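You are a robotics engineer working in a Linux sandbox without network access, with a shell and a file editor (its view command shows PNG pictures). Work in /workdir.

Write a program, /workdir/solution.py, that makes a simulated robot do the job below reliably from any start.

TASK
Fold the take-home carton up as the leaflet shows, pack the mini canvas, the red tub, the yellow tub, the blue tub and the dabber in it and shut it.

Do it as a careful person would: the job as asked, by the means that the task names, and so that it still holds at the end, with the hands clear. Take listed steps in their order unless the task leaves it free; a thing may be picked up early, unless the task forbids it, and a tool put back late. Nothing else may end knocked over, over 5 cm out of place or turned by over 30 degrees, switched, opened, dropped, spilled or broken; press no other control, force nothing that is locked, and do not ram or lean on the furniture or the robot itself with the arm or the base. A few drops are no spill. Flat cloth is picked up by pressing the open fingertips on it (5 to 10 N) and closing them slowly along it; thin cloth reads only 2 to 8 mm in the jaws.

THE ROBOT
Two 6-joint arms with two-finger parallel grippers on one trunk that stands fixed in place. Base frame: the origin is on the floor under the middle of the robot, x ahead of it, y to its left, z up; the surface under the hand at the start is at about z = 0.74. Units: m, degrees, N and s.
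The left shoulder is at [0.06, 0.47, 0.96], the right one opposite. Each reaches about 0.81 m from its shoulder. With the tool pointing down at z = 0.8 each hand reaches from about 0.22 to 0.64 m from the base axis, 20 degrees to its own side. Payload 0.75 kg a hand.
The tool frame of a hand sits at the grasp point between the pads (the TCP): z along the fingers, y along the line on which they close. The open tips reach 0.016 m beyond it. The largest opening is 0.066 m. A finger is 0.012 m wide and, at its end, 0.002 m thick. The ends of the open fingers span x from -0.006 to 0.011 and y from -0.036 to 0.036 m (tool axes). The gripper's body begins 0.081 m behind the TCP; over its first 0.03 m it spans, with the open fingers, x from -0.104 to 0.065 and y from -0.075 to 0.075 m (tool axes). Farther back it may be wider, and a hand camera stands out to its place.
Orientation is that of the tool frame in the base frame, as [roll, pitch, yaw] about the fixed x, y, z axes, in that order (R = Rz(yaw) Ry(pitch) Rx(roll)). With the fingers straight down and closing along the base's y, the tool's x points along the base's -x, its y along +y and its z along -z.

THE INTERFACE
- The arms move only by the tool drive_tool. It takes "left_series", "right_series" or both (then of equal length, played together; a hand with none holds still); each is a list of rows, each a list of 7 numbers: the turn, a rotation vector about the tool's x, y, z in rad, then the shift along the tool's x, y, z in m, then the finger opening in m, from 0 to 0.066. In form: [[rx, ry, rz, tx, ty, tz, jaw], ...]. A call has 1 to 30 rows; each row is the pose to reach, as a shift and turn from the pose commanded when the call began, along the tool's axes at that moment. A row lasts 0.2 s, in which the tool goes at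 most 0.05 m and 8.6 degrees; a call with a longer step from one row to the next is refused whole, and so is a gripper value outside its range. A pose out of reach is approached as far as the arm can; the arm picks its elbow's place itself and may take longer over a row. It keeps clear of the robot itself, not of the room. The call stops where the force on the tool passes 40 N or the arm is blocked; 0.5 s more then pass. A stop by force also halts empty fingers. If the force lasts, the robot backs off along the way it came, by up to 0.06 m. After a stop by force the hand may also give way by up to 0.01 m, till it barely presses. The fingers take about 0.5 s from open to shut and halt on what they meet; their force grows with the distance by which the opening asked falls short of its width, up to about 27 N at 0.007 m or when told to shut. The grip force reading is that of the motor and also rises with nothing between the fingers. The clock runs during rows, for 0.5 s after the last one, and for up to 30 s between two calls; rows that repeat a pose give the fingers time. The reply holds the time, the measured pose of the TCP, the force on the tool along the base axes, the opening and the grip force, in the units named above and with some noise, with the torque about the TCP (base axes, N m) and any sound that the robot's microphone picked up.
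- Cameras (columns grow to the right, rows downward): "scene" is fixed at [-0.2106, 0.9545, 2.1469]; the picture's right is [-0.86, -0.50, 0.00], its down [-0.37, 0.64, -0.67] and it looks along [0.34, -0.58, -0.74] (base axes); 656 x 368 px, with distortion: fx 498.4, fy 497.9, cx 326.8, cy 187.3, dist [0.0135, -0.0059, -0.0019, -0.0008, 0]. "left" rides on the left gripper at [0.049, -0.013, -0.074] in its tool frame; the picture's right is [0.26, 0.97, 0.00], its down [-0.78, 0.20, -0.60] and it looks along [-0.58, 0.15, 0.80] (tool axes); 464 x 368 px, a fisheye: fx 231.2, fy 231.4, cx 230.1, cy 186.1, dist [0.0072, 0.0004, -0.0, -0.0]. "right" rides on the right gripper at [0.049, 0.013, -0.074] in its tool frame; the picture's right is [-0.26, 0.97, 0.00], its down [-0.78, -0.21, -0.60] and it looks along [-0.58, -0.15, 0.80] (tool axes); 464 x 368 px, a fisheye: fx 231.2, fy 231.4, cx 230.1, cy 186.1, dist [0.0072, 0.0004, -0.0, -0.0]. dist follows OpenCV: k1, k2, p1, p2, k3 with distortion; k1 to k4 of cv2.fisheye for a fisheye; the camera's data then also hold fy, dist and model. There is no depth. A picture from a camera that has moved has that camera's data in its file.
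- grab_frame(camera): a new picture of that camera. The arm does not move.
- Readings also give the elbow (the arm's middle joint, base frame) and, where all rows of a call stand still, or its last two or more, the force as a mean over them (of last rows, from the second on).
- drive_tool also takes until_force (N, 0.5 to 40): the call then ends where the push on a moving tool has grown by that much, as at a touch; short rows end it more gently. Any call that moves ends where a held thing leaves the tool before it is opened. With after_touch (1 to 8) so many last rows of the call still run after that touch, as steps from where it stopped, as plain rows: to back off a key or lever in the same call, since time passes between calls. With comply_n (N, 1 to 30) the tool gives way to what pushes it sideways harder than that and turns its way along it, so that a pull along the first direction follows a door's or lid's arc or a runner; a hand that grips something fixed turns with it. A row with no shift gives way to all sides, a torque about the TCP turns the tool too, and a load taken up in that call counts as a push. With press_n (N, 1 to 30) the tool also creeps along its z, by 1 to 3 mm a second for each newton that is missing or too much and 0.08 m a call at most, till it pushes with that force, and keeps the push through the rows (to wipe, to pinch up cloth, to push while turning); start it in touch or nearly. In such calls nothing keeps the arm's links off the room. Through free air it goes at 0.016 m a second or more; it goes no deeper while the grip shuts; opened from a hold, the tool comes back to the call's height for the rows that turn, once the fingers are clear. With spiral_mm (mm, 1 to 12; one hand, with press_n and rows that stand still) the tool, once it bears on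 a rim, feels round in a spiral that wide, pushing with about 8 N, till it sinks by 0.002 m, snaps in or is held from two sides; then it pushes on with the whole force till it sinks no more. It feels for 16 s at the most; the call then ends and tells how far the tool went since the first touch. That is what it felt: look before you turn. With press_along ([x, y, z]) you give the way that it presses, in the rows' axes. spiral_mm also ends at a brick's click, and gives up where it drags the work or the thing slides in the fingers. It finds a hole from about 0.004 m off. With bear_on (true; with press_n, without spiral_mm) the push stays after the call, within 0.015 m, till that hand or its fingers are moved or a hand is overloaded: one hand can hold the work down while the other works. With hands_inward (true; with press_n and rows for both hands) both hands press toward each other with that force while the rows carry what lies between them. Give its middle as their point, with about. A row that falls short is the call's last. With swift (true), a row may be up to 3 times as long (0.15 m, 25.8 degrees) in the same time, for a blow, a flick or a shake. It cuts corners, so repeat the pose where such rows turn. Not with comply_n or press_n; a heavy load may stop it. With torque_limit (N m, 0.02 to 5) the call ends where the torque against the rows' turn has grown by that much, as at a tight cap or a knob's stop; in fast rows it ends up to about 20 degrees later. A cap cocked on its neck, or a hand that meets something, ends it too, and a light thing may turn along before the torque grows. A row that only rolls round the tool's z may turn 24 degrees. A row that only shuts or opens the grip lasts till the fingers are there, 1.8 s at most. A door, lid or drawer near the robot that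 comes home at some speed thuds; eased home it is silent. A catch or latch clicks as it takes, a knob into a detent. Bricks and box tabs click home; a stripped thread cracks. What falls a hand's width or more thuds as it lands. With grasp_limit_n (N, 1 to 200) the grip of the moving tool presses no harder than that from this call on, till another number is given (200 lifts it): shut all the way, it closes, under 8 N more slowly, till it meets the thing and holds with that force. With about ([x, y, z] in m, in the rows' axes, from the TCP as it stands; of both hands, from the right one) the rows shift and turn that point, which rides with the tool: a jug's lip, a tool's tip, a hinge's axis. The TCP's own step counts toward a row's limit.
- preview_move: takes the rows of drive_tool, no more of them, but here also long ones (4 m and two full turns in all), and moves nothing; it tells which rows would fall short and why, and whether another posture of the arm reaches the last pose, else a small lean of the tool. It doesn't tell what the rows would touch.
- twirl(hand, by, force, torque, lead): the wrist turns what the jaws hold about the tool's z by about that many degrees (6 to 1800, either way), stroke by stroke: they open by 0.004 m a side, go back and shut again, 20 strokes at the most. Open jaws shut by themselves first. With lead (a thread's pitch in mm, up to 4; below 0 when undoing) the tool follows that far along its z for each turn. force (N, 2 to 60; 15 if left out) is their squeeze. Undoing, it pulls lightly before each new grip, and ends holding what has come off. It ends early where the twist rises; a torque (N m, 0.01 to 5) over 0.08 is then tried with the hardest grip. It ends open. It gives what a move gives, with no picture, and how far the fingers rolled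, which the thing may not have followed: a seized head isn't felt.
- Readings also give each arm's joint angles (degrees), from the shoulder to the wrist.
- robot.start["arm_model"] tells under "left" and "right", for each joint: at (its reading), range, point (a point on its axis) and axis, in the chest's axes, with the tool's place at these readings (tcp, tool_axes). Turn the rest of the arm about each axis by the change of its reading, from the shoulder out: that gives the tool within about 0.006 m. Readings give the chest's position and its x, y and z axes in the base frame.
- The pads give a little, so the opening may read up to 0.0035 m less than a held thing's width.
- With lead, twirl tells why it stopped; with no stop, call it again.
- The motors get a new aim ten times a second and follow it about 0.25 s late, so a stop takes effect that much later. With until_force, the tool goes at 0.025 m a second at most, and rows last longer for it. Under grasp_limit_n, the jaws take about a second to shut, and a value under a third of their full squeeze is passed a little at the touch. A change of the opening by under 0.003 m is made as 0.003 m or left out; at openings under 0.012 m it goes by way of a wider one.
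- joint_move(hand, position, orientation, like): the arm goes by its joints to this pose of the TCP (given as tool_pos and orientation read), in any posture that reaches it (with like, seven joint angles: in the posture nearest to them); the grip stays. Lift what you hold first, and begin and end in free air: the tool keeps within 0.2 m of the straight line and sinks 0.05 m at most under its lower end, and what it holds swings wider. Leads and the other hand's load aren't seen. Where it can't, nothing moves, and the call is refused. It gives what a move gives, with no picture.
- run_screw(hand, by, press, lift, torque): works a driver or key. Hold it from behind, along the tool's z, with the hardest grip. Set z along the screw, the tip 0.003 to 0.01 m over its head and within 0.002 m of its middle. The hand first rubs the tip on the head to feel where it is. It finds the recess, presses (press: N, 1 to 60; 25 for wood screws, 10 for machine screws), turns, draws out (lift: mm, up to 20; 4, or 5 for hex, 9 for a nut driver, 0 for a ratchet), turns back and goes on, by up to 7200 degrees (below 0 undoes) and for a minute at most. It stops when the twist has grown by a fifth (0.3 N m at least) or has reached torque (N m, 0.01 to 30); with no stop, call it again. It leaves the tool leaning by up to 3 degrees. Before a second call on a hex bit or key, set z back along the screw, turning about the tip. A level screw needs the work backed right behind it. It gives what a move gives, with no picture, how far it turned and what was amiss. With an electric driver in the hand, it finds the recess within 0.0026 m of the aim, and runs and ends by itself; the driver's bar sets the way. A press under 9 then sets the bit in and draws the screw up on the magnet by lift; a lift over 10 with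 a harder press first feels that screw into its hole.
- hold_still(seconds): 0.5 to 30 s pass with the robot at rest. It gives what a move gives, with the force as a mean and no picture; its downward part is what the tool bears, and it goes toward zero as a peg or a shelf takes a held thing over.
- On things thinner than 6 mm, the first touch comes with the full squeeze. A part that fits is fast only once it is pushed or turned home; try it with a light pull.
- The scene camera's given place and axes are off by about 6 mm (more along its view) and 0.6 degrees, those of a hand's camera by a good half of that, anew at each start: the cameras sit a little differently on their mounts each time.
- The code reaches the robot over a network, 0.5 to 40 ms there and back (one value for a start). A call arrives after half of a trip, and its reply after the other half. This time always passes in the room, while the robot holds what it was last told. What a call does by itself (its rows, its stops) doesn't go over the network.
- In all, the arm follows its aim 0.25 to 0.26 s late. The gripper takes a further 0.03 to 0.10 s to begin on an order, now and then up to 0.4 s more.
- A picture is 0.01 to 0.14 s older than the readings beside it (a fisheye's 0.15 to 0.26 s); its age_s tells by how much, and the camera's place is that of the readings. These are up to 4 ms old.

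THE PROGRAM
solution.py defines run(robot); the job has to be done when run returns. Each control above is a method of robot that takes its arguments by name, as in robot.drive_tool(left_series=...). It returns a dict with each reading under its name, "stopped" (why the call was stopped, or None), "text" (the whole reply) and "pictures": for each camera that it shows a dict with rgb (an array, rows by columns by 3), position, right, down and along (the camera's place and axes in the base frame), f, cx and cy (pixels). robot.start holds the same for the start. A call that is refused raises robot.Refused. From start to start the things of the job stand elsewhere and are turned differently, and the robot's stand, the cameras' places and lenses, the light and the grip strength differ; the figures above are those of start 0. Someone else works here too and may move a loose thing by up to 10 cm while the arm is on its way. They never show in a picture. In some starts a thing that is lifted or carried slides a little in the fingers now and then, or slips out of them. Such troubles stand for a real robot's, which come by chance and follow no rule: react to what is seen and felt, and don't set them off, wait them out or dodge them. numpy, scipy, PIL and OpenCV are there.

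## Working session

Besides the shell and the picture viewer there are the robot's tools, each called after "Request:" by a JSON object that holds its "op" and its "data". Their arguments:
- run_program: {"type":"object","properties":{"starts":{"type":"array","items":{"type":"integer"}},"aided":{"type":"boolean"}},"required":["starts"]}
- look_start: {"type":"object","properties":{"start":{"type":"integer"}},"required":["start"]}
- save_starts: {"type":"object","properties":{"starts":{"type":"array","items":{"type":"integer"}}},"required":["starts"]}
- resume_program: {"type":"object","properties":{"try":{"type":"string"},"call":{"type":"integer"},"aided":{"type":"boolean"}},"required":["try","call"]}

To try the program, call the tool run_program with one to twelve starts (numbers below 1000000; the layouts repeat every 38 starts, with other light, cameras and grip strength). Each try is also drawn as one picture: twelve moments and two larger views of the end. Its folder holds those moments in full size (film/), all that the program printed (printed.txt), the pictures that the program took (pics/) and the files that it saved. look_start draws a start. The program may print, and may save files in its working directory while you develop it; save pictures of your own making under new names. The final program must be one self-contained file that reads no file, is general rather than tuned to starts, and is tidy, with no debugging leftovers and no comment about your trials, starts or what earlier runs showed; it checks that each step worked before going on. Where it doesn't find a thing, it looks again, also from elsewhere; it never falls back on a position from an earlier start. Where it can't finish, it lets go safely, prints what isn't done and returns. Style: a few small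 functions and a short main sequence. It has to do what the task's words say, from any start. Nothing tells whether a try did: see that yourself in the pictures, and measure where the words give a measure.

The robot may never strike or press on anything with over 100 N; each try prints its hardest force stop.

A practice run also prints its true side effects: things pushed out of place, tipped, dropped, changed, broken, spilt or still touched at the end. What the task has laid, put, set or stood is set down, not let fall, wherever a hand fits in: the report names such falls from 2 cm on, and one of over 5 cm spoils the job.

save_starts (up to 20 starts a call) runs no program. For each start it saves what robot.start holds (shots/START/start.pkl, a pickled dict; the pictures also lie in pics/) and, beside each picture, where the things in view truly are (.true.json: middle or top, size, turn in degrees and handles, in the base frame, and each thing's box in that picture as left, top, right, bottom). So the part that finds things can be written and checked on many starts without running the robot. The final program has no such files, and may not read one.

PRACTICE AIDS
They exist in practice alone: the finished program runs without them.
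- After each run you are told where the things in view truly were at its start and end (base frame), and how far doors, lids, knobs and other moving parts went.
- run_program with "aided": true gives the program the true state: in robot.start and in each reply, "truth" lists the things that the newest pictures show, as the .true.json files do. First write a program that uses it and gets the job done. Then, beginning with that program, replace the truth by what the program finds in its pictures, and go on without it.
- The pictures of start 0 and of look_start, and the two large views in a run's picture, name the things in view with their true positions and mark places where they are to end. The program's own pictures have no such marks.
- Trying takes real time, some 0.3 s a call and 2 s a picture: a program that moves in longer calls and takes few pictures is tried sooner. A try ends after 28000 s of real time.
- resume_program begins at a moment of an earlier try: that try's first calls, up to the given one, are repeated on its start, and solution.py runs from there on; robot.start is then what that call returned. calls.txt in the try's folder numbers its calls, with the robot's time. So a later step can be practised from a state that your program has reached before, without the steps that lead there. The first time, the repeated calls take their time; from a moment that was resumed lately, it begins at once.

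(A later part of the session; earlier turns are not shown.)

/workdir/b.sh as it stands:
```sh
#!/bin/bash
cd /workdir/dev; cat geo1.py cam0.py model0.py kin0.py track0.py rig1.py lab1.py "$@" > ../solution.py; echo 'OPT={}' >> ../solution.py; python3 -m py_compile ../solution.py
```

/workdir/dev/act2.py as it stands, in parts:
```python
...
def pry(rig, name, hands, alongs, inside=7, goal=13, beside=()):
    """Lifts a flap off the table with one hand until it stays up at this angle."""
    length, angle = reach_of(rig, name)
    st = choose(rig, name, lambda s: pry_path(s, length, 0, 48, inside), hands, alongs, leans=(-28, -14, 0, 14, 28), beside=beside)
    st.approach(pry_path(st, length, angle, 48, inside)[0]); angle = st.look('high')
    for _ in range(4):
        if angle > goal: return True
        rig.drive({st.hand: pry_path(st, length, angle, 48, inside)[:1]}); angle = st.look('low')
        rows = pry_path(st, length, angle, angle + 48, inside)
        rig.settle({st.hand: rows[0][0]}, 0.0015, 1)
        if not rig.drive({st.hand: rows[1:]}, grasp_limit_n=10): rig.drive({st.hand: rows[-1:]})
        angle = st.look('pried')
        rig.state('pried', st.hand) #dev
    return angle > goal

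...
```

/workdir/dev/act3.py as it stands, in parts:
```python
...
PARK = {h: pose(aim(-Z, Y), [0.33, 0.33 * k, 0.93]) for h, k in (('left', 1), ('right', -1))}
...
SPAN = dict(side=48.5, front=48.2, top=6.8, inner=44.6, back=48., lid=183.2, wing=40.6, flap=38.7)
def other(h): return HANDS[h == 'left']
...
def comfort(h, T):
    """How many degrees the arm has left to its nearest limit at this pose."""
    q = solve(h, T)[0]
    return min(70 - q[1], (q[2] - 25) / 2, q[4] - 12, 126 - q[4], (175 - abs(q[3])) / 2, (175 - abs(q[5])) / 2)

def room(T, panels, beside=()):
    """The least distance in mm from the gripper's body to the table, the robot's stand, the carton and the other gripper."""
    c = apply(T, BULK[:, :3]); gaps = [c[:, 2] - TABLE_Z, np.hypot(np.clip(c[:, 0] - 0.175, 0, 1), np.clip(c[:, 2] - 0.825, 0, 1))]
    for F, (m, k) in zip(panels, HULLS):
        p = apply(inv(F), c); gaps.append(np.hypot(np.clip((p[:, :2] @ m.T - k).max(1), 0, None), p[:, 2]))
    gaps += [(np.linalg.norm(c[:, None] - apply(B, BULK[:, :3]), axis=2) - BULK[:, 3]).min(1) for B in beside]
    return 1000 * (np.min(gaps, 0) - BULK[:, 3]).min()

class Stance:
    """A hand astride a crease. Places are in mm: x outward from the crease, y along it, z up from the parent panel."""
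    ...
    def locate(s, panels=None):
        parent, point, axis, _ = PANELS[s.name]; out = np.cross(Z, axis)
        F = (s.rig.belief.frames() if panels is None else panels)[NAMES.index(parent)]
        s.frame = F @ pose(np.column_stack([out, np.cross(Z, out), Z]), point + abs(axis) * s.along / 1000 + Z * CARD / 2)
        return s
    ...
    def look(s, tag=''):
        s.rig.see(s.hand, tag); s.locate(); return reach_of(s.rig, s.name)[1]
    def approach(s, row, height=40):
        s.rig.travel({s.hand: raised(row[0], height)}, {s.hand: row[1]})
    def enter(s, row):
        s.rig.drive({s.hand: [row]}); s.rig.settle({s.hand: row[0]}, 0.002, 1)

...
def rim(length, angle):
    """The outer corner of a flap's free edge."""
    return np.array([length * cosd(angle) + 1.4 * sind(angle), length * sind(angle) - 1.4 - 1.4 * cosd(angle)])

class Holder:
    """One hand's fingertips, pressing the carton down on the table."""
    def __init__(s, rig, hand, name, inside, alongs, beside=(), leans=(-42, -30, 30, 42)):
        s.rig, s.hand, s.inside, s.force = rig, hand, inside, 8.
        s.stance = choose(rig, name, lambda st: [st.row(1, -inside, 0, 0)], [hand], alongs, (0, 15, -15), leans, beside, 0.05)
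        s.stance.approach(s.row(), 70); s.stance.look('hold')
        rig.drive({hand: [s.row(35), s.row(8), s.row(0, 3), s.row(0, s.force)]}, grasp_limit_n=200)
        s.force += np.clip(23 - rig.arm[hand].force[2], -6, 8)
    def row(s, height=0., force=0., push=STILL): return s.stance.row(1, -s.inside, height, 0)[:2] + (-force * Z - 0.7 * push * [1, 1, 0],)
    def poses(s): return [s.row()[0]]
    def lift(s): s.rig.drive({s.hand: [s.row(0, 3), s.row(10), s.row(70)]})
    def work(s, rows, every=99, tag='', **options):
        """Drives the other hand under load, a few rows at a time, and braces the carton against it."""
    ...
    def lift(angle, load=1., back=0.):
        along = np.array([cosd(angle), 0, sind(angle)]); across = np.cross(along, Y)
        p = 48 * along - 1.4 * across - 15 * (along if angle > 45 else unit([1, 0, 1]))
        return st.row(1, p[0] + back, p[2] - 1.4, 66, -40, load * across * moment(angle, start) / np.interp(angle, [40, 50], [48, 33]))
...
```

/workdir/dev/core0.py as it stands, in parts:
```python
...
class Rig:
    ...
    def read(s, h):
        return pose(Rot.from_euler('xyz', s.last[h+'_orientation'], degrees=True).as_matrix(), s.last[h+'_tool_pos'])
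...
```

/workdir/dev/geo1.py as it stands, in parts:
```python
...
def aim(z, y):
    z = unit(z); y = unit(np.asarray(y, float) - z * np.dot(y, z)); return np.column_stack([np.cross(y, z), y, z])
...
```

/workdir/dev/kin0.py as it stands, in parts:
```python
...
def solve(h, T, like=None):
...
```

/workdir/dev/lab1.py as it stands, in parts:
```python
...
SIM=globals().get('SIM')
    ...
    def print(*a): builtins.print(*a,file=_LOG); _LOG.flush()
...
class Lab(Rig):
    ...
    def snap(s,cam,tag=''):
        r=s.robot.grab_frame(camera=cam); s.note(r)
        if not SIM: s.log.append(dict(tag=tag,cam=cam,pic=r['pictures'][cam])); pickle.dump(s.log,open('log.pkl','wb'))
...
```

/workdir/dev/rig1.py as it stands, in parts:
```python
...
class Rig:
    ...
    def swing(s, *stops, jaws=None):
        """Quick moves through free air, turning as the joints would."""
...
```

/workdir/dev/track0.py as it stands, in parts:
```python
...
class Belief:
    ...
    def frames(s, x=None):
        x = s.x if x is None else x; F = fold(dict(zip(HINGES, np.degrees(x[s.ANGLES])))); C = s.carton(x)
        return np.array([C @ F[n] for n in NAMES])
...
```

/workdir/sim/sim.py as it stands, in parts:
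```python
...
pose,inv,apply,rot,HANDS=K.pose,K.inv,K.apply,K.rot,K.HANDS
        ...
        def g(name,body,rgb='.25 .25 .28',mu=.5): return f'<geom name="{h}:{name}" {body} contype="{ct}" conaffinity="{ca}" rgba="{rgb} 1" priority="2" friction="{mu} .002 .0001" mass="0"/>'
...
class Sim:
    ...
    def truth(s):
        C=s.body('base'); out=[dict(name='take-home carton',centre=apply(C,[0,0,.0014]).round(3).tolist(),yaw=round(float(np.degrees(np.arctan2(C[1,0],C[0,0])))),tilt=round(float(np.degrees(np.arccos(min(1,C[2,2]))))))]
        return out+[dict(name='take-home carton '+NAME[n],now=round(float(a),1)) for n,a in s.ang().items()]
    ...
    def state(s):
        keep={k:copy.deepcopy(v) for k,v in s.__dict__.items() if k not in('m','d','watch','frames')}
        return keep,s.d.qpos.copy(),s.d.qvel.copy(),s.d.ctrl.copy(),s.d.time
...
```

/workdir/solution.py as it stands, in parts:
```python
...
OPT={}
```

```bash
cd /workdir && cat sim/sim.py | cut -c1-260 && cat sim/go.py
```

```text
"""Local stand-in for the robot and the carton (development only)."""
import mujoco, numpy as np, cv2, copy, pickle
from scipy.spatial.transform import Rotation as Rot, Slerp
import types
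K=types.ModuleType('K')
for f in ('core0','cam0','model0','kin0'): exec(open('/workdir/dev/'+f+'.py').read(),K.__dict__)
pose,inv,apply,rot,HANDS=K.pose,K.inv,K.apply,K.rot,K.HANDS
S=lambda a:' '.join('%.6g'%x for x in np.ravel(a))
def quat(R): return Rot.from_matrix(R).as_quat()[[3,0,1,2]]
NAME={'sideL':'left side','sideR':'right side','fearL':'left front ear','fearR':'right front ear','bearL':'left back ear','bearR':'right back ear','front':'front wall','top':'wall top','inner':'inner wall','back':'back wall','lid':'lid','flap':'lid flap','wing
LEN={'side':187,'fear':43,'bear':43,'fron':187,'top':180,'inne':180,'back':184,'lid':173,'flap':163,'wing':171}
DEF=dict(mu_f=1.1,mu_t=.7,mu_c=.4,My=.0035,ear=4.3,limit=178,neg=-60,setk=.52,kp=[58,175,150,60,37,10.4],fr=[.2,2.6,1.3,.6,.25,.13],sag=.76,off=0.,edge=.28,C=(.40,-.08,0.),seed=0,items=None,boards=None)
LIM=np.array([[-175,175],[-104,70],[2,178],[-175,175],[-105,126],[-175,175]])
def xml(P):
    A=[];B=[];act=[];eq=[];ex=[]
    for s,n in((1,'p'),(-1,'m')):
        v=[(x,s*y,z) for z,xs,ys in((16,(-1.2,8.6),(0,2.2)),(-60,(-27.5,24.5),(7,33))) for x in xs for y in ys]
        A.append(f'<mesh name="f{n}" vertex="{S(np.array(v)/1000)}"/>')
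    for h in HANDS:
        ct,ca=(2,1|4|8) if h=='left' else (4,1|2|8)
        def g(name,body,rgb='.25 .25 .28',mu=.5): return f'<geom name="{h}:{name}" {body} contype="{ct}" conaffinity="{ca}" rgba="{rgb} 1" priority="2" friction="{mu} .002 .0001" mass="0"/>'
        def box(name,x,y,z,rgb='.3 .3 .33'):
            b=np.array([x,y,z])/1000; return g(name,f'type="box" pos="{S(b.mean(1))}" size="{S(abs(b[:,1]-b[:,0])/2)}"',rgb)
        I=lambda m,p='0 0 0',i=1e-3:f'<inertial pos="{p}" mass="{m}" diaginertia="{i} {i} {i}"/>'
        def J(i,ax): return f'<joint name="{h}{i}" axis="{ax}" damping="{P["kp"][i]*.1}" armature="{[.1,.395,.383,.14,.02,.01][i]}" frictionloss="{P["fr"][i]}" solreffriction=".004 1" solimpfriction=".99 .999 .001"/>'
        col='.45 .2 .2' if h=='right' else '.2 .25 .5'
        fing=''.join(f'<body name="{h}f{n}" gravcomp="1">{I(.05,i=1e-5)}<joint name="{h}f{n}" type="slide" axis="0 {s} 0" range="-.0005 .0331" armature=".2" damping="150"/>{g("finger"+n,f"""type="mesh" mesh="f{n}" """,col,P["mu_f"])}{box("root"+n,(-25,22),(s*7
        B.append(f'''<body pos="{S(K.SHOULDER[h])}" gravcomp="1">{I(.5)}{J(0,"0 0 1")}
<body gravcomp="1">{I(.8,".02 0 .2",.007)}{J(1,"0 1 0")}{g("upper",'type="capsule" size=".028" fromto="0 0 0 0 0 .3"')}
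<body pos=".06 0 .3" gravcomp="1">{I(.3,".1 0 0")}{J(2,"0 1 0")}{g("fore",'type="capsule" size=".028" fromto="0 0 0 .3 0 0"')}
<body pos=".2 0 0" gravcomp="1">{I(.4,".05 0 0")}{J(3,"1 0 0")}
<body pos=".1 0 0" gravcomp="1">{I(.12,".04 0 0",1e-4)}{J(4,"0 1 0")}
<body gravcomp="1">{I(.6,".1 0 0")}{J(5,"1 0 0")}
<body name="{h}" pos="{K.HAND} 0 0" quat="{S(quat(K.TOOL))}">
{box("rail",(-20,20),(-75,75),(-103,-81))}{box("motor",(-35,15),(-16,16),(-140,-95))}{box("housing",(-104,-45),(-28,28),(-142,-98))}{box("fisheye",(20,65),(-28,28),(-99,-76),".1 .4 .1")}
{g("wrist",'type="capsule" size=".03" fromto="0 0 -.14 0 0 -.2"')}{fing}</body></body></body></body></body></body></body>''')
        act+= [f'<position joint="{h}{i}" kp="{P["kp"][i]}"/>' for i in range(6)]+[f'<position joint="{h}fp" kp="15400" forcelimited="true" forcerange="-54 54"/>']
        eq.append(f'<joint joint1="{h}fp" joint2="{h}fm" solref=".004 1" solimp=".999 .9999 .001"/>')
    def panel(n):
        par,hp,ax,o=K.PANELS[n]
        if n=='inner': polys=[np.array([(-89.7,-151.5),(89.7,-151.5),(86.6,-196.1),(-86.6,-196.1)])/1000]
        else: polys=[o]
        t=f'<body name="{n}" '+(f'pos="{P["C"][0]} {P["C"][1]} .74" quat="{S(quat(rot([0,0,1],P["C"][2])))}"><freejoint name="base"/>' if par is None else
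           f'><joint name="{n}" pos="{S(hp)}" axis="{S(ax)}" range="{P["neg"]} {100 if n in("top","inner") and P.get("stiff_top") else P["limit"]}" armature="3e-5" damping=".004" stiffness="1" frictionloss="{.012*LEN[n[:4]]/187}" solreflimit=".004 1" solimplim
        for k,o in enumerate(polys):
            A.append(f'<mesh name="{n}{k}" vertex="{S([(x,y,z) for x,y in o for z in (0,K.CARD)])}"/>')
            t+=f'<geom name="{n}" type="mesh" mesh="{n}{k}" density="170" contype="1" conaffinity="15" rgba=".95 .93 .88 1" friction="{P["mu_c"]} .002 .0001"/>'
        return t+''.join(panel(c) for c,p in K.PANELS.items() if p[0]==n)+'</body>'
    B.append(panel('base'))
    for a,b in(('front','inner'),('base','top')): ex.append(f'<exclude body1="{a}" body2="{b}"/>')
    for name,(x,y,yaw) in (P['items'] or {}).items():
        sh='type="cylinder" size=".018 .01"' if 'tub' in name else 'type="box" size=".035 .025 .008"' if 'canvas' in name else 'type="box" size=".045 .0085 .0085"'
        B.append(f'<body name="{name}" pos="{x} {y} .7565" quat="{S(quat(rot([0,0,1],yaw)))}"><freejoint/><geom name="{name}" {sh} mass=".02" contype="1" conaffinity="15" rgba=".8 .5 .1 1" friction=".5"/></body>')
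    W=''.join(f'<geom name="board{k}" type="box" size=".045 .12 .003" pos="{x} {y} .743" quat="{S(quat(rot([0,0,1],yaw)))}" contype="8" conaffinity="7" rgba=".5 .3 .15 1"/>' for k,(x,y,yaw) in enumerate(P['boards'] or []))
    return f'''<mujoco><option timestep=".002" cone="elliptic" impratio="10" integrator="implicitfast" noslip_iterations="0"><flag multiccd="enable"/></option>
<default><geom solref=".008 1" solimp=".995 .999 .0005" condim="3"/></default><asset>{"".join(A)}</asset><worldbody>
<geom name="table" type="box" pos="{P["edge"]+.5} 0 .72" size=".5 .8 .02" contype="8" conaffinity="7" priority="1" friction="{P["mu_t"]} .002 .0001" rgba=".5 .65 .58 1"/>
<geom name="platform" type="box" pos="0 0 .79" size=".18 .6 .04" contype="8" conaffinity="7" rgba=".35 .35 .35 1"/>{W}
{"".join(B)}</worldbody><contact>{"".join(ex)}</contact><equality>{"".join(eq)}</equality><actuator>{"".join(act)}</actuator></mujoco>'''
class Refused(Exception): pass
class Sim:
    Refused=Refused; is_sim=True
    def __init__(s,**kw):
        s.P=P={**DEF,**kw}; s.m=m=mujoco.MjModel.from_xml_string(xml(P)); s.d=d=mujoco.MjData(m)
        s.rng=np.random.default_rng(P['seed'])
        s.off={h:s.rng.normal(size=6)*[.35,.35,.5,1.2,1.2,1.2]*P['off'] for h in HANDS}
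        s.qa={h:m.joint(h+'0').qposadr[0] for h in HANDS}; s.va={h:m.joint(h+'0').dofadr[0] for h in HANDS}; s.ua={'left':0,'right':7}
        s.names=[n for n in K.PANELS if n!='base']; s.ca=np.array([m.joint(n).qposadr[0] for n in s.names]); s.cj=np.array([m.joint(n).id for n in s.names])
        s.My=np.array([P['My']*LEN[n[:4]]/187*(P['ear'] if 'ear' in n else 1) for n in s.names])
        s.hi=np.full(14,14.); s.rest=np.zeros(14); s.latched=False
        s.cmd={};s.q={};s.jaw={};s.limit={h:27. for h in HANDS}
        for h,p in(('left',[.33,.11,.98]),('right',[.40,-.23,.98])): s.place(h,pose(K.down(),p),.066)
        s.queue=[]; s.hits={}; s.frames=[]; s.watch=None; s.peak=0
        s.crease(); mujoco.mj_forward(m,d); s.wait(.1); s.start=s.reply(None)
    def place(s,h,T,jaw):
        q=K.solve(h,T)[0]; s.cmd[h]=T; s.q[h]=q; s.jaw[h]=jaw; a=s.qa[h]
        s.d.qpos[a:a+6]=s.mj(h,q); s.d.qpos[a+6:a+8]=jaw/2; s.d.ctrl[s.ua[h]:s.ua[h]+7]=[*s.mj(h,q),jaw/2]; s.queue=[]
    def setfold(s,ang):
        for n,a in ang.items():
            i=s.names.index(n); s.d.qpos[s.ca[i]]=np.radians(a); s.rest[i]=a; s.hi[i]=a/.6+14; s.rest[i]=min(a,46) if a==90 else a
        s.crease(); mujoco.mj_forward(s.m,s.d)
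    def mj(s,h,q): return np.radians(q+s.off[h]-[0,0,90,0,0,0])
    def joints(s,h): return np.degrees(s.d.qpos[s.qa[h]:s.qa[h]+6])-s.off[h]+[0,0,90,0,0,0]
    def ang(s): return dict(zip(s.names,np.degrees(s.d.qpos[s.ca])))
    def crease(s):
        th=np.degrees(s.d.qpos[s.ca]); k=s.P['setk']
        s.rest=np.maximum(s.rest,np.where(th>s.rest,.6*(th-14),-99)); s.rest=np.minimum(s.rest,np.where(th>0,th+12+.2*th,np.where(th<-14,.6*(th+14),th+14)))
        stiff=s.My*57.3; rest=s.rest.copy()
        i=[s.names.index(n) for n in('front','top','inner')]
        if not s.latched and abs(th[i[0]]-90)<6 and abs(th[i].sum()-270)<3 and abs(th[i[0]]+th[i[1]]-180)<20: s.latched=True; s.click=True
        if s.latched: rest[i]=90; stiff[i]=[10,3,3]
        s.m.jnt_stiffness[s.cj]=stiff; s.m.qpos_spring[s.ca]=np.radians(rest)
    def body(s,n): b=s.d.body(n); return pose(b.xmat.reshape(3,3),b.xpos)
    def wrench(s,h):
        q=s.joints(h); T,P,A=K.chain(h,q); J=np.vstack([np.cross(A,T[:3,3]-P).T,A.T]); u=s.ua[h]
        tau=s.d.actuator_force[u:u+6]+s.d.qfrc_applied[s.va[h]:s.va[h]+6]*.5-np.array(s.P['kp'])*.1*s.d.qvel[s.va[h]:s.va[h]+6]
        W=np.diag([1,1,1,.02,.02,.02]); Jt=J.T@W
        return -W@np.linalg.solve(Jt.T@Jt+2e-3*np.eye(6),Jt.T@tau)
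    def contacts(s):
        out={}; f=np.zeros(6)
        for i,c in enumerate(s.d.contact):
            mujoco.mj_contactForce(s.m,s.d,i,f); a,b=s.m.geom(c.geom1).name,s.m.geom(c.geom2).name
            F=c.frame.reshape(3,3).T@f[:3]
            if ':' in b and ':' not in a: a,b,F=b,a,-F
            out[a,b]=out.get((a,b),0)+F
        return out
    def touch(s):
        R=s.body('base')[:3,:3]
        return ' '.join(f'{a[0]+a[a.index(":"):] if ":" in a else a}>{b}{(R.T@F).round(0).astype(int).tolist()}'.replace(', ',',').replace('finger','') for (a,b),F in s.contacts().items() if np.linalg.norm(F)>.6 and 'table' not in (a,b) or (':' in a and np.lin
    def tick(s):
        """0.02 s"""
        s.queue.append({h:np.r_[s.mj(h,s.q[h]),s.jaw[h]/2-(.004 if s.jaw[h]<=0 else 0)] for h in HANDS})
        if len(s.queue)>7:
            c=s.queue.pop(0)
            for h in HANDS:
                u=s.ua[h]; s.d.ctrl[u:u+7]=c[h]; s.m.actuator_forcerange[u+6]=[-2*s.limit[h]-.1,54]
                s.d.qfrc_applied[s.va[h]+1]=s.P['sag']
        for k in range(2): s.crease(); mujoco.mj_step(s.m,s.d,5)
        s.n=getattr(s,'n',0)+1
        if s.n%5==0:
            for (a,b),F in s.contacts().items():
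                if ':' in a and ('finger' not in a or ':' in b or b=='platform'): s.hits[a,b]=max(s.hits.get((a,b),0),round(np.linalg.norm(F),1))
            if s.watch: s.watch(s)
    def wait(s,t):
        for _ in range(round(t/.02)): s.tick()
    def truth(s):
        C=s.body('base'); out=[dict(name='take-home carton',centre=apply(C,[0,0,.0014]).round(3).tolist(),yaw=round(float(np.degrees(np.arctan2(C[1,0],C[0,0])))),tilt=round(float(np.degrees(np.arccos(min(1,C[2,2]))))))]
        return out+[dict(name='take-home carton '+NAME[n],now=round(float(a),1)) for n,a in s.ang().items()]
    def reply(s,stopped,text=''):
        r=dict(stopped=stopped,text=text,clock=round(s.d.time,2),pictures={},truth=s.truth())
        if getattr(s,'click',False): r['text']+='\nsound: a click'; s.click=False
        for h in HANDS:
            q=s.joints(h); T=K.chain(h,q)[0]; w=s.wrench(h); a=s.qa[h]; qq=q*([-1,1,1,-1,1,-1] if h=='left' else 1)
            r.update({h+'_tool_pos':T[:3,3].round(4).tolist(),h+'_orientation':Rot.from_matrix(T[:3,:3]).as_euler('xyz',degrees=True).round(1).tolist(),h+'_wrist_force':w[:3].round(1).tolist(),h+'_ft_torque':w[3:].round(2).tolist(),
              h+'_finger_gap':round(max(0,s.d.qpos[a+6]+s.d.qpos[a+7]),4),h+'_grasp_force':round(max(0,-s.d.actuator_force[s.ua[h]+6]/2),1),h+'_joint angles':np.insert(qq,2,0).round(1).tolist()})
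        return r
    def ik(s,h,T):
        q,L=K.solve(h,T,s.q[h]); bad=(q<LIM[:,0])|(q>LIM[:,1])
        if L>.604: return None,'too far'
        if bad.any(): return None,f'joint {bad.argmax()} at its end {q.round(0)}'
        if abs(q-s.q[h]).max()>25: return None,f'posture {s.q[h].round(0)} {q.round(0)}'
        return q,''
    def drive_tool(s,left_series=None,right_series=None,until_force=None,grasp_limit_n=None,swift=False,**kw):
        assert not kw,kw
        ser={h:np.array(x) for h,x in(('left',left_series),('right',right_series)) if x is not None}; n=len(next(iter(ser.values())))
        if not 1<=n<=30 or any(len(x)!=n for x in ser.values()): raise Refused('rows')
        path={h:[s.cmd[h]]+[s.cmd[h]@pose(Rot.from_rotvec(r[:3]).as_matrix(),r[3:6]) for r in x] for h,x in ser.items()}
        k=3 if swift else 1
        for h,P in path.items():
            if (ser[h][:,6]<0).any() or (ser[h][:,6]>.066).any(): raise Refused('jaw')
            for a,b in zip(P,P[1:]):
                D=inv(a)@b; rv=np.degrees(Rot.from_matrix(D[:3,:3]).as_rotvec())
                if np.linalg.norm(D[:3,3])>.05*k or np.linalg.norm(rv)>(24 if np.linalg.norm(rv[:2])<.01 else 8.6*k): raise Refused(f'long step {D[:3,3]} {rv}')
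            if grasp_limit_n: s.limit[h]=min(27.,grasp_limit_n)
        F0={h:s.wrench(h)[:3] for h in ser}; stopped=None; text=''
        for i in range(n):
            D={h:inv(P[i])@P[i+1] for h,P in path.items()}; steps=10
            if until_force: steps=max(10,int(max(np.linalg.norm(x[:3,3]) for x in D.values())/.025/.02))
            j0=dict(s.jaw); rv={h:Rot.from_matrix(x[:3,:3]).as_rotvec() for h,x in D.items()}
            for t in np.arange(1,steps+1)/steps:
                for h in ser:
                    T=path[h][i]@pose(Rot.from_rotvec(rv[h]*t).as_matrix(),D[h][:3,3]*t); q,why=s.ik(h,T)
                    if q is None:
                        text=text or f'{h} hand out of reach: row {i+1} {why}'
                        q=s.q[h]+np.clip(np.clip(K.solve(h,T,s.q[h])[0],LIM[:,0],LIM[:,1])-s.q[h],-3,3)
                    s.q[h]=q; s.cmd[h]=T; s.jaw[h]=ser[h][i,6]
                s.tick()
                if s.n%2==0:
                    for h in ser:
                        F=s.wrench(h)[:3]; d=path[h][i+1][:3,3]-path[h][i][:3,3]; s.peak=max(s.peak,np.linalg.norm(F))
                        if np.linalg.norm(F)>40 and np.linalg.norm(F)>np.linalg.norm(F0[h]): stopped='force'
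                        if until_force and np.linalg.norm(d)>1e-6 and -(F-F0[h])@d/np.linalg.norm(d)>until_force: stopped='touch'
                if stopped: break
            if stopped: break
            if all(np.allclose(x,np.eye(4),atol=1e-7) for x in D.values()) and any(j0[h]!=s.jaw[h] for h in ser): s.wait(.4)
        if stopped:
            for h in ser: s.q[h]=s.joints(h); s.cmd[h]=K.chain(h,s.q[h])[0]
        s.wait(.5); return s.reply(stopped,text)
    def hold_still(s,seconds): s.wait(seconds); return s.reply(None)
    def picture(s,h):
        if not hasattr(Sim,'PIC'):
            Sim.PIC=pickle.load(open('/workdir/shots/3/start.pkl','rb'))['pictures']; x,y=np.meshgrid(np.arange(464),np.arange(368))
            Sim.RAY={k:K.Cam(Sim.PIC[k]).ray(np.c_[x.ravel(),y.ravel()]) for k in HANDS}
        sg=1 if h=='left' else -1
        M=pose(Rot.from_matrix(np.array([[.26*sg,.97,0],[-.78,.205*sg,-.6],[-.58,.15*sg,.8]]).T).as_matrix(),[.049,-.013*sg,-.074])
        E=s.body(h)@M; rays=Sim.RAY[h]@E[:3,:3].T; gid,dist,nrm=s.cast(E[:3,3],rays,(h+':fisheye',h+':rail','platform'))
        im=s.m.geom_rgba[gid,:3].copy(); im[gid<0]=.6
        for i in np.unique(gid[gid>=0]):
            n=s.m.geom(i).name; j=np.flatnonzero(gid==i)
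            if ':' in n: im[j]=.17
            if n in K.PANELS:
                F=s.body(n); p=apply(inv(F),E[:3,3]+rays[j]*dist[j,None]); im[j[abs(nrm[j]@F[:3,2])<.5]]=[.4,.3,.2]
                if n=='base':
                    for o in K.SLOTS: im[j[K.inside(o,p[:,:2])]]=[.3,.38,.35]
                else:
                    _,hp,ax,_=K.PANELS[n]; im[j[abs((p-hp)@np.cross(ax,[0,0,1]))<.001]]*=.88
        im=(im*(.6+.38*abs(nrm@K.unit([.3,.2,.9])))[:,None]).reshape(368,464,3)*255
        im=(cv2.GaussianBlur(im,(0,0),.8)+s.rng.normal(size=im.shape)*2).clip(0,255).astype(np.uint8)
        E=K.chain(h,s.joints(h))[0]@M
        return dict(Sim.PIC[h],rgb=im,position=E[:3,3],right=E[:3,0],down=E[:3,1],along=E[:3,2])
    def grab_frame(s,camera): return dict(s.reply(None),pictures={camera:s.picture(camera)})
    def state(s):
        keep={k:copy.deepcopy(v) for k,v in s.__dict__.items() if k not in('m','d','watch','frames')}
        return keep,s.d.qpos.copy(),s.d.qvel.copy(),s.d.ctrl.copy(),s.d.time
    def restore(s,st):
        s.__dict__.update(copy.deepcopy(st[0])); s.d.qpos[:],s.d.qvel[:],s.d.ctrl[:],s.d.time=st[1:]; s.crease(); mujoco.mj_forward(s.m,s.d)
    def hulls(s):
        from scipy.spatial import ConvexHull
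        H=[]; ring=np.c_[np.cos(np.arange(12)*np.pi/6),np.sin(np.arange(12)*np.pi/6)]
        for i in range(s.m.ngeom):
            t,z=s.m.geom_type[i],s.m.geom_size[i]
            if t==7: k=s.m.geom_dataid[i]; v=s.m.mesh_vert[s.m.mesh_vertadr[k]:][:s.m.mesh_vertnum[k]]
            elif t==6: v=np.array([(a,b,c) for a in(-1,1) for b in(-1,1) for c in(-1,1)])*z
            else: v=np.array([(*(r*z[0]*k),e*(z[1]+(z[0]*l if t==3 else 0))) for r in ring for e in(-1,1) for k,l in(((1,0),(.6,.8)) if t==3 else((1,0),))])
            H.append(np.unique(ConvexHull(v).equations.round(6),axis=0))
        return H
    def cast(s,eye,rays,hide=('platform',)):
        if not hasattr(Sim,'H') or len(Sim.H)!=s.m.ngeom: Sim.H=s.hulls()
        n=len(rays); gid=np.full(n,-1); dist=np.full(n,9.); nrm=np.zeros((n,3))
        for i,E in enumerate(Sim.H):
            if any(k in s.m.geom(i).name for k in hide): continue
            c=s.d.geom_xpos[i]-eye; R=s.d.geom_xmat[i].reshape(3,3); b=rays@c
            j=np.flatnonzero(c@c-b*b<s.m.geom_rbound[i]**2); N=E[:,:3]@R.T
            den=rays[j]@N.T; den[den==0]=1e-12; t=(N@c-E[:,3])/den
            tin=np.where(den<0,t,-9); k=tin.argmax(1); tin=tin.max(1); ok=(tin<np.where(den>0,t,9).min(1))&(tin>0)&(tin<dist[j])
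            j=j[ok]; gid[j]=i; dist[j]=tin[ok]; nrm[j]=N[k[ok]]
        return gid,dist,nrm
    def view(s,az=200,el=30,at=(0,0,30),width=.5,size=(320,240),tag=''):
        C=s.body('base'); c=C[:3,3]+np.array(at)/1000; d=-rot([0,0,1],az)@rot([0,1,0],-el)@[1,0,0]
        r=K.unit(np.cross(d,[0,0,1])); dn=np.cross(d,r); W,H=size; D=1.2
        x,y=np.meshgrid(np.arange(W)-W/2,np.arange(H)-H/2); rays=d*D+(x[...,None]*r+y[...,None]*dn)*width/W
        rays=(rays/np.linalg.norm(rays,axis=-1,keepdims=True)).reshape(-1,3)
        gid,dist,nrm=s.cast(c-d*D,rays,('platform','upper'))
        im=(s.m.geom_rgba[gid,:3]*(.55+.3*abs(nrm@K.unit([.3,.5,.8]))+.25*abs(nrm@d))[:,None]).clip(0,1); im[gid<0]=.85
        im=im.reshape(H,W,3); G=gid.reshape(H,W); e=(G!=np.roll(G,1,0))|(G!=np.roll(G,1,1)); im[e]*=.55
        im=np.ascontiguousarray((im[...,::-1]*255).astype(np.uint8)); cv2.putText(im,tag,(3,12),0,.42,(0,0,200),1)
        s.frames.append(im); return im
    def sheet(s,cols=4,fn='/workdir/scratch/a.png'):
        ims=list(s.frames)
        while len(ims)%cols: ims.append(ims[0]*0)
        cv2.imwrite(fn,np.vstack([np.hstack(ims[i:i+cols]) for i in range(0,len(ims),cols)]))
if __name__=='__main__':
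    import time; t=time.time(); s=Sim(); print(time.time()-t, s.m.body_subtreemass[s.m.body('base').id]); t=time.time(); s.wait(2); print(time.time()-t)
    print(s.reply(None)); t=time.time(); s.view(width=.9); s.setfold({n:90 for n in s.names if n not in('lid',)}); s.view(az=-60,width=.9); print(time.time()-t); s.wait(1); print(s.ang(),s.touch()); s.view(az=-60); s.sheet(3)
"""python3 sim/go.py file.py ['kw=..'] : runs main() of dev/file in the local model"""
import sys,time as _t; sys.path.insert(0,'/workdir/sim')
from sim import *
PARTS=('geo1','cam0','model0','kin0','track0','rig1')
def load(files,**kw):
    ns={}; fold=kw.pop('fold',None); opts=kw.pop('opts',{})
    s=Sim(**kw)
    if fold: s.setfold(fold); s.wait(.1)
    s.start=s.reply(None); s.start['pictures']={h:s.picture(h) for h in HANDS}; ns['SIM']=s; ns['OPT']=opts
    for f in [*PARTS,'lab1',*files]:
        fn='/workdir/dev/'+f.replace('.py','')+'.py'; exec(compile(open(fn).read(),fn,'exec'),ns)
    class T:
        sleep=staticmethod(s.wait)
    ns['time']=T
    return s,ns
if __name__=='__main__':
    kw=eval('dict(%s)'%(sys.argv[2] if len(sys.argv)>2 else '')); cols=kw.pop('cols',4); t=_t.time()
    s,ns=load(sys.argv[1].split(','),**kw); ns['run'](s)
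    if s.frames: s.sheet(cols)
    print('wall',round(_t.time()-t,1),'peak',round(s.peak))
```

```bash
cd /workdir && cat > dev/g4.py <<'EOF'
def rock_row(st, x, z, lean, yaw, tilt, gap, inward=0., down=0., swing=0., way=1):
    R = rot(Z, -way*swing) @ rot(X, way*lean) @ rot(Z, way*yaw) @ rot(Y, -tilt) @ aim(-Z, st.side * X)
    c = np.array([[t, st.side*gap/2000, .016] for t in (-.0012, .0086)]) @ R.T
    P, Q = c[np.argsort(-way*c[:, 1])]
    t = np.array([x/1000-P[0], -P[1], z/1000-min(P[2], Q[2])])
    return st.frame @ pose(R, t), gap/1000, st.frame[:3, :3] @ np.array([-inward, 0, -down])
def main(g):
    k=round(g.robot.start['left_tool_pos'][0]*1e4)%8; g.swing(PARK); print('k',k)
    rng=np.random.default_rng(k)
    V=[('A',4,-10,14),('A',7,-10,14),('A',4,-22,14),('A',7,-22,14),('A',5,-15,25),('C',10,-8,0),('C',13,-8,0)]
    def trial(hd,name,along):
        h=other(hd.hand); a=g.arm[h]; length=SPAN[name.rstrip('LR')]
        kind,F,tilt,yaw=OPT.get('V') or V[rng.integers(len(V))]; gap=62 if tilt>-12 else 45
        best=None; panels=g.belief.frames()
        for side,way in itertools.product((1,-1),(1,-1)):
            st=Stance(g,h,name,along,0,tilt,side).locate()
            Ts=[rock_row(st,length,-2.8,l,yaw,tilt,gap,swing=w,way=way)[0] for l,w in ((0,0),(30,0),(30,25))][:3 if kind=='A' else 1]
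            sc=min(min(15,comfort(h,T),room(T,panels,hd.poses())/2) for T in Ts)-abs(solve(h,Ts[0])[0]-a.q).max()/100
            if best is None or sc>best[0]: best=sc,st,way
        sc,st,way=best
        def at(angle,inward=0.,down=0.,back=0.,lift=0.,lean=0.,swing=0.):
            x,z=rim(length,angle); return rock_row(st,x+back,z+lift,lean,yaw,tilt,gap,inward,down,swing,way)
        l0=-4 if kind=='A' else 0
        st.approach(at(0,back=5,lift=5,lean=l0),10); st.look('low')
        if g.truth[name]['now']>2.5: return True
        st.enter(at(0,back=4,lift=4,lean=l0)); out=f'{name} {kind} F{F} tilt{tilt} yaw{yaw} sc{sc:.0f}:'
        def step(tag,rows):
            nonlocal out
            hd.work(rows); g.snap(h,tag); out+=f" {tag} {g.truth[name]['now']:.1f}/g{a.grip:.1f}"
            if SIM: g.state(tag,h)
        hd.work([at(0,0,1,3,lean=l0),at(0,0,2,-1,lean=l0),at(0,F+2,2,lean=l0),at(0,F+2,2,lean=l0)]); step('touch',[at(0,F,4,lean=l0)]*2)
        if kind=='A':
            step('rock',[at(0,F,4,lean=l) for l in (3,10,17,24,30)])
            step('swing',[at(0,F,3,lean=30,swing=w*(yaw+14)) for w in (.25,.5,.75,1)])
            step('up',[at(t,F,lean=30,swing=yaw+14,lift=-3) for t in (7,10,14,18,24,30,36,42)])
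            last=dict(lean=30,swing=yaw+14)
        else:
            step('up',[at(t,F) for t in (2,4,6,8)]); step('up',[at(t,F) for t in (10,12,14,17)]);  step('up',[at(t,F) for t in (22,28,35,42)]); last={}
        hd.work([at(30,0,0,3,**last),at(20,0,0,12,3,**last)]); g.snap(h,'end'); t=g.truth['carton']
        print('RESULT',out,'rest',g.truth[name]['now'],t['centre'][:2],t['yaw']); return g.truth[name]['now']>2.5
    hd=Holder(g,'right','wingL',86,[195])
    for name,along in (('flap',0),('wingR',215),('wingL',215))[:OPT.get('n',9)]:
        for _ in range(3):
            if trial(hd,name,along): break
    hd.lift()
    if OPT.get('n',9)<4: return
    hd=Holder(g,'left','sideL',91,[0])
    for name,along in (('sideR',-75),('sideL',-60)):
        for _ in range(3):
            if trial(hd,name,along): break
    hd.lift()
EOF
for v in "('A',5,-15,14)" "('C',6,-8,0)"; do python3 sim/go.py act3,g4 "C=(.39,-.07,0),off=1,edge=.24,cols=5,mu_f=.25,mu_t=.3,opts=dict(V=$v,view=dict(az=0,el=3,at=(0,350,20),width=.15))" | grep -e RESULT -e Error -e '!!' -e File -e stance; done
```

```text
 stance wingL right along 195 lean -42 tilt 0 side -1 score 4.4
RESULT flap A F5 tilt-15 yaw14 sc15: touch -0.1/g1.4 rock 4.4/g1.9 swing 3.7/g2.4 up 44.8/g2.0 rest 19.3 [0.39, -0.071] 0
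   !! None ['left hand out of reach: row 7 too far']
   !! None ['left hand out of reach: row 1 joint 1 at its end [ -35.   73.   24.   -2.  101. -111.]']
   !! None ['left hand out of reach: row 1 joint 1 at its end [ -35.   74.   23.   -2.  100. -112.]']
   !! None ['left hand out of reach: row 1 joint 1 at its end [ -34.   77.   23.   -2.  101. -112.]']
   !! None ['left hand out of reach: row 1 joint 1 at its end [ -37.   75.   28.   -3.  100. -112.]']
   !! None ['left hand out of reach: row 1 joint 1 at its end [ -36.   72.   29.   -3.   98. -112.]']
RESULT wingR A F5 tilt-15 yaw14 sc3: touch 0.1/g0.0 rock -0.1/g0.0 swing -0.1/g0.2 up 0.1/g0.0 rest 0.1 [0.39, -0.071] 0
   !! None ['left hand out of reach: row 5 too far']
   !! None ['left hand out of reach: row 1 joint 1 at its end [ -35.   74.   22.   -2.  102. -111.]']
   !! None ['left hand out of reach: row 1 joint 1 at its end [ -35.   74.   23.   -2.  101. -111.]']
   !! None ['left hand out of reach: row 1 joint 1 at its end [ -34.   77.   23.   -2.  101. -111.]']
   !! None ['left hand out of reach: row 1 joint 1 at its end [ -37.   75.   28.   -3.  100. -112.]']
   !! None ['left hand out of reach: row 1 joint 1 at its end [ -36.   72.   29.   -3.   99. -111.]']
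RESULT wingR A F5 tilt-15 yaw14 sc3: touch 0.1/g0.0 rock -0.1/g0.0 swing -0.1/g0.2 up 0.1/g0.0 rest 0.1 [0.39, -0.071] 0
   !! None ['left hand out of reach: row 5 too far']
   !! None ['left hand out of reach: row 1 joint 1 at its end [ -35.   74.   22.   -2.  102. -111.]']
   !! None ['left hand out of reach: row 1 joint 1 at its end [ -35.   74.   23.   -2.  101. -111.]']
   !! None ['left hand out of reach: row 1 joint 1 at its end [ -34.   77.   23.   -2.  100. -111.]']
   !! None ['left hand out of reach: row 1 joint 1 at its end [ -37.   75.   28.   -3.  100. -111.]']
   !! None ['left hand out of reach: row 1 joint 1 at its end [ -36.   72.   29.   -3.   99. -111.]']
RESULT wingR A F5 tilt-15 yaw14 sc3: touch 0.1/g0.0 rock -0.1/g0.0 swing -0.1/g0.2 up 0.0/g0.0 rest 0.0 [0.391, -0.071] 0
   !! None ['left hand out of reach: row 6 posture [-53.  22. 133. 101.   1. -85.] [ -53.   22.  133.  133.    1. -117.]']
   !! None ['left hand out of reach: row 1 joint 5 at its end [ -51.   23.  136. -156.    9.  175.]']
RESULT wingL A F5 tilt-15 yaw14 sc-4: touch 0.0/g2.0 rock 0.2/g0.0 swing -0.1/g0.2 up 0.1/g0.0 rest 0.1 [0.391, -0.07] 0
   !! None ['left hand out of reach: row 12 joint 5 at its end [-63.  18. 111.  17.  53. 175.]']
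   !! None ['left hand out of reach: row 6 joint 3 at its end [ -52.   22.  135. -179.    4.   16.]']
   !! force ['left hand out of reach: row 1 posture [-51.  24. 137. 149.  11.   1.] [ -51.   24.  137. -158.   11.   -4.]']
RESULT wingL A F5 tilt-15 yaw14 sc-3: touch 0.1/g1.9 rock 0.1/g0.0 swing 0.0/g0.0 up 0.1/g0.0 rest 0.1 [0.395, -0.07] -1
   !! None ['left hand out of reach: row 30 joint 5 at its end [-65.  18. 113.  20.  53. 175.]']
   !! None ['left hand out of reach: row 1 joint 5 at its end [-65.  19. 114.  22.  52. 179.]']
   !! None ['left hand out of reach: row 5 joint 5 at its end [-54.  22. 131.  26.   7. 175.]']
   !! None ['left hand out of reach: row 1 posture [-49.  25. 137. -20.  11. 130.] [ -49.   25.  137. -148.   11.   -9.]']
RESULT wingL A F5 tilt-15 yaw14 sc-4: touch 0.1/g0.1 rock -0.0/g0.0 swing -0.1/g0.0 up 0.1/g0.0 rest 0.1 [0.396, -0.07] -2
 stance sideL left along 0 lean 42 tilt 0 side -1 score 11.6
   !! None ['right hand out of reach: row 7 too far']
   !! None ['right hand out of reach: row 1 too far']
   !! None ['right hand out of reach: row 1 too far']
   !! None ['right hand out of reach: row 1 too far']
   !! None ['right hand out of reach: row 1 too far']
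   !! None ['right hand out of reach: row 1 too far']
RESULT sideR A F5 tilt-15 yaw14 sc-2: touch 0.1/g0.0 rock -0.1/g0.0 swing -0.1/g0.1 up 0.1/g0.0 rest 0.1 [0.396, -0.07] -2
   !! None ['right hand out of reach: row 5 too far']
   !! None ['right hand out of reach: row 1 too far']
   !! None ['right hand out of reach: row 1 too far']
   !! None ['right hand out of reach: row 1 too far']
   !! None ['right hand out of reach: row 1 too far']
   !! None ['right hand out of reach: row 1 too far']
RESULT sideR A F5 tilt-15 yaw14 sc-2: touch 0.1/g0.0 rock -0.1/g0.0 swing -0.1/g0.1 up 0.1/g0.0 rest 0.1 [0.396, -0.07] -2
   !! None ['right hand out of reach: row 5 too far']
   !! None ['right hand out of reach: row 1 too far']
   !! None ['right hand out of reach: row 1 too far']
   !! None ['right hand out of reach: row 1 too far']
   !! None ['right hand out of reach: row 1 too far']
   !! None ['right hand out of reach: row 1 too far']
RESULT sideR A F5 tilt-15 yaw14 sc-2: touch 0.1/g0.0 rock -0.1/g0.0 swing -0.1/g0.1 up 0.1/g0.0 rest 0.1 [0.397, -0.07] -2
   !! force []
   !! force []
RESULT sideL A F5 tilt-15 yaw14 sc-1: touch 0.1/g0.0 rock -0.1/g0.2 swing -0.1/g0.2 up 0.1/g0.0 rest 0.1 [0.397, -0.07] -2
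   !! force []
   !! force []
RESULT sideL A F5 tilt-15 yaw14 sc-0: touch 0.1/g0.0 rock -0.1/g0.2 swing -0.1/g0.2 up 0.1/g0.0 rest 0.1 [0.397, -0.07] -2
   !! force []
   !! force []
RESULT sideL A F5 tilt-15 yaw14 sc-0: touch 0.1/g0.0 rock -0.1/g0.2 swing -0.1/g0.2 up 0.1/g0.0 rest 0.1 [0.396, -0.07] -2
 stance wingL right along 195 lean -42 tilt 0 side -1 score 4.4
RESULT flap C F6 tilt-8 yaw0 sc15: touch -0.1/g2.2 up 5.1/g2.9 up 13.0/g2.6 up 1.5/g0.0 rest 1.4 [0.39, -0.071] 0
RESULT flap C F6 tilt-8 yaw0 sc15: touch 1.9/g2.8 up 9.3/g2.6 up 20.5/g2.3 up 52.3/g1.5 rest 23.2 [0.39, -0.071] 0
RESULT wingR C F6 tilt-8 yaw0 sc13: touch -0.0/g2.0 up 6.2/g2.0 up 13.1/g2.5 up 0.0/g0.0 rest 0.0 [0.389, -0.071] 1
RESULT wingR C F6 tilt-8 yaw0 sc14: touch 0.1/g2.5 up 5.6/g2.8 up 14.3/g2.7 up 1.5/g0.0 rest 1.4 [0.388, -0.071] 1
RESULT wingR C F6 tilt-8 yaw0 sc14: touch 2.9/g2.6 up 9.1/g2.7 up 21.5/g2.3 up 52.7/g1.5 rest 23.5 [0.388, -0.071] 1
RESULT wingL C F6 tilt-8 yaw0 sc11: touch 0.1/g2.9 up 6.7/g2.8 up 14.9/g2.6 up 2.0/g0.0 rest 2.0 [0.389, -0.071] 1
RESULT wingL C F6 tilt-8 yaw0 sc11: touch 2.0/g0.0 up 4.2/g0.4 up 2.0/g0.0 up 1.9/g0.0 rest 1.9 [0.389, -0.071] 1
RESULT wingL C F6 tilt-8 yaw0 sc12: touch 2.4/g2.7 up 9.7/g2.5 up 21.3/g2.3 up 45.1/g0.3 rest 18.7 [0.389, -0.071] 1
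 stance sideL left along 0 lean 42 tilt 0 side -1 score 12.2
RESULT sideR C F6 tilt-8 yaw0 sc11: touch 0.1/g2.0 up 5.2/g2.2 up 13.8/g2.3 up 0.1/g0.0 rest 0.2 [0.386, -0.071] 0
RESULT sideR C F6 tilt-8 yaw0 sc11: touch 0.1/g2.7 up 6.3/g2.8 up 15.7/g2.7 up 2.8/g0.0 rest 2.7 [0.386, -0.071] 0
RESULT sideL C F6 tilt-8 yaw0 sc6: touch 0.1/g2.2 up 7.4/g2.4 up 13.9/g2.0 up 0.1/g0.0 rest 0.1 [0.389, -0.071] 1
RESULT sideL C F6 tilt-8 yaw0 sc7: touch 0.1/g3.0 up 6.5/g2.7 up 15.7/g2.7 up 3.6/g0.0 rest 3.5 [0.389, -0.071] 1
```

```bash
cd /workdir && python3 - <<'EOF'
s=open('dev/g4.py').read()
s=s.replace("V=[('A',4,-10,14),('A',7,-10,14),('A',4,-22,14),('A',7,-22,14),('A',5,-15,25),('C',10,-8,0),('C',13,-8,0)]","V=[('C',F,t,0) for F in (7,10,14) for t in (-3,-11)]")
s=s.replace("if g.truth[name]['now']>2.5: return True","if g.truth[name]['now']>12: return True\n        a0=max(0,g.truth[name]['now'])")
s=s.replace("return g.truth[name]['now']>2.5","return g.truth[name]['now']>12")
s=s.replace("out=f'{name} {kind}","out=f'{name} from {a0} {kind}")
s=s.replace("for _ in range(3):","for _ in range(4):")
open('dev/g4.py','w').write(s)
EOF
python3 sim/go.py act3,g4 "C=(.39,-.07,0),off=1,edge=.24,cols=5,mu_f=.25,mu_t=.3,opts=dict(view=dict(az=0,el=3,at=(0,350,20),width=.15))" | grep -e RESULT -e Error -e '!!' -e File | cut -c1-170 | head -20; ./b.sh act3.py g4.py
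```

```text
RESULT flap from 0 C F14 tilt-3 yaw0 sc15: touch 0.1/g2.1 up 8.5/g2.0 up 0.3/g0.0 up 0.1/g0.0 rest 0.1 [0.387, -0.094] 0
RESULT flap from 0.1 C F14 tilt-11 yaw0 sc15: touch 0.1/g2.7 up 9.0/g2.9 up 18.7/g2.9 up 5.0/g0.0 rest 5.0 [0.385, -0.112] 0
RESULT flap from 5.0 C F14 tilt-11 yaw0 sc15: touch 61.3/g1.4 up 64.6/g1.3 up 67.7/g1.3 up 77.8/g2.3 rest 38.5 [0.385, -0.113] 0
RESULT wingR from 0 C F10 tilt-11 yaw0 sc3: touch 0.1/g0.0 up 0.7/g1.5 up 3.9/g2.0 up 0.1/g0.0 rest 0.1 [0.379, -0.114] 0
RESULT wingR from 0.1 C F14 tilt-11 yaw0 sc4: touch 0.0/g1.2 up 0.2/g1.6 up 1.6/g2.7 up 0.1/g0.0 rest 0.1 [0.376, -0.113] 1
RESULT wingR from 0.1 C F14 tilt-11 yaw0 sc1: touch 0.1/g0.9 up 0.2/g1.3 up 1.9/g2.6 up 0.2/g0.0 rest 0.1 [0.373, -0.112] 1
RESULT wingR from 0.1 C F14 tilt-11 yaw0 sc-1: touch 0.1/g0.0 up 0.1/g0.0 up 0.1/g0.0 up 0.1/g0.0 rest 0.1 [0.373, -0.112] 1
   !! force []
   !! force []
   !! force []
   !! force []
   !! force []
   !! force []
   !! force []
   !! force []
RESULT wingL from 0.2 C F7 tilt-3 yaw0 sc6: touch 0.2/g0.0 up 0.2/g0.0 up 0.1/g0.0 up -0.1/g0.0 rest -0.0 [0.371, -0.112] 1
RESULT wingL from 0 C F10 tilt-3 yaw0 sc7: touch 0.1/g5.7 up 3.5/g4.1 up 8.1/g3.0 up 1.8/g0.0 rest 1.7 [0.375, -0.112] 1
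RESULT wingL from 1.7 C F10 tilt-11 yaw0 sc1: touch 40.8/g0.9 up 46.2/g1.1 up 50.8/g1.2 up 66.7/g1.5 rest 31.9 [0.38, -0.113] 1
RESULT sideR from 0.1 C F7 tilt-11 yaw0 sc14: touch 0.1/g1.1 up 5.2/g2.6 up 12.4/g2.8 up 1.7/g0.0 rest 1.6 [0.373, -0.112] 0
RESULT sideR from 1.6 C F10 tilt-3 yaw0 sc15: touch 4.7/g2.1 up 7.3/g3.0 up 14.8/g3.0 up 50.8/g1.5 rest 22.0 [0.363, -0.109] -4
```

```bash
cd /workdir && sed -i 's/for F in (7,10,14)/for F in (7,9,12)/' dev/g4.py && sed -i 's/s.force += np.clip(23 - rig.arm\[hand\].force\[2\], -6, 8)/s.force += np.clip(28 - rig.arm[hand].force[2], -4, 10)/' dev/act3.py && ./b.sh act3.py g4.py
```

```text
(no output)
```

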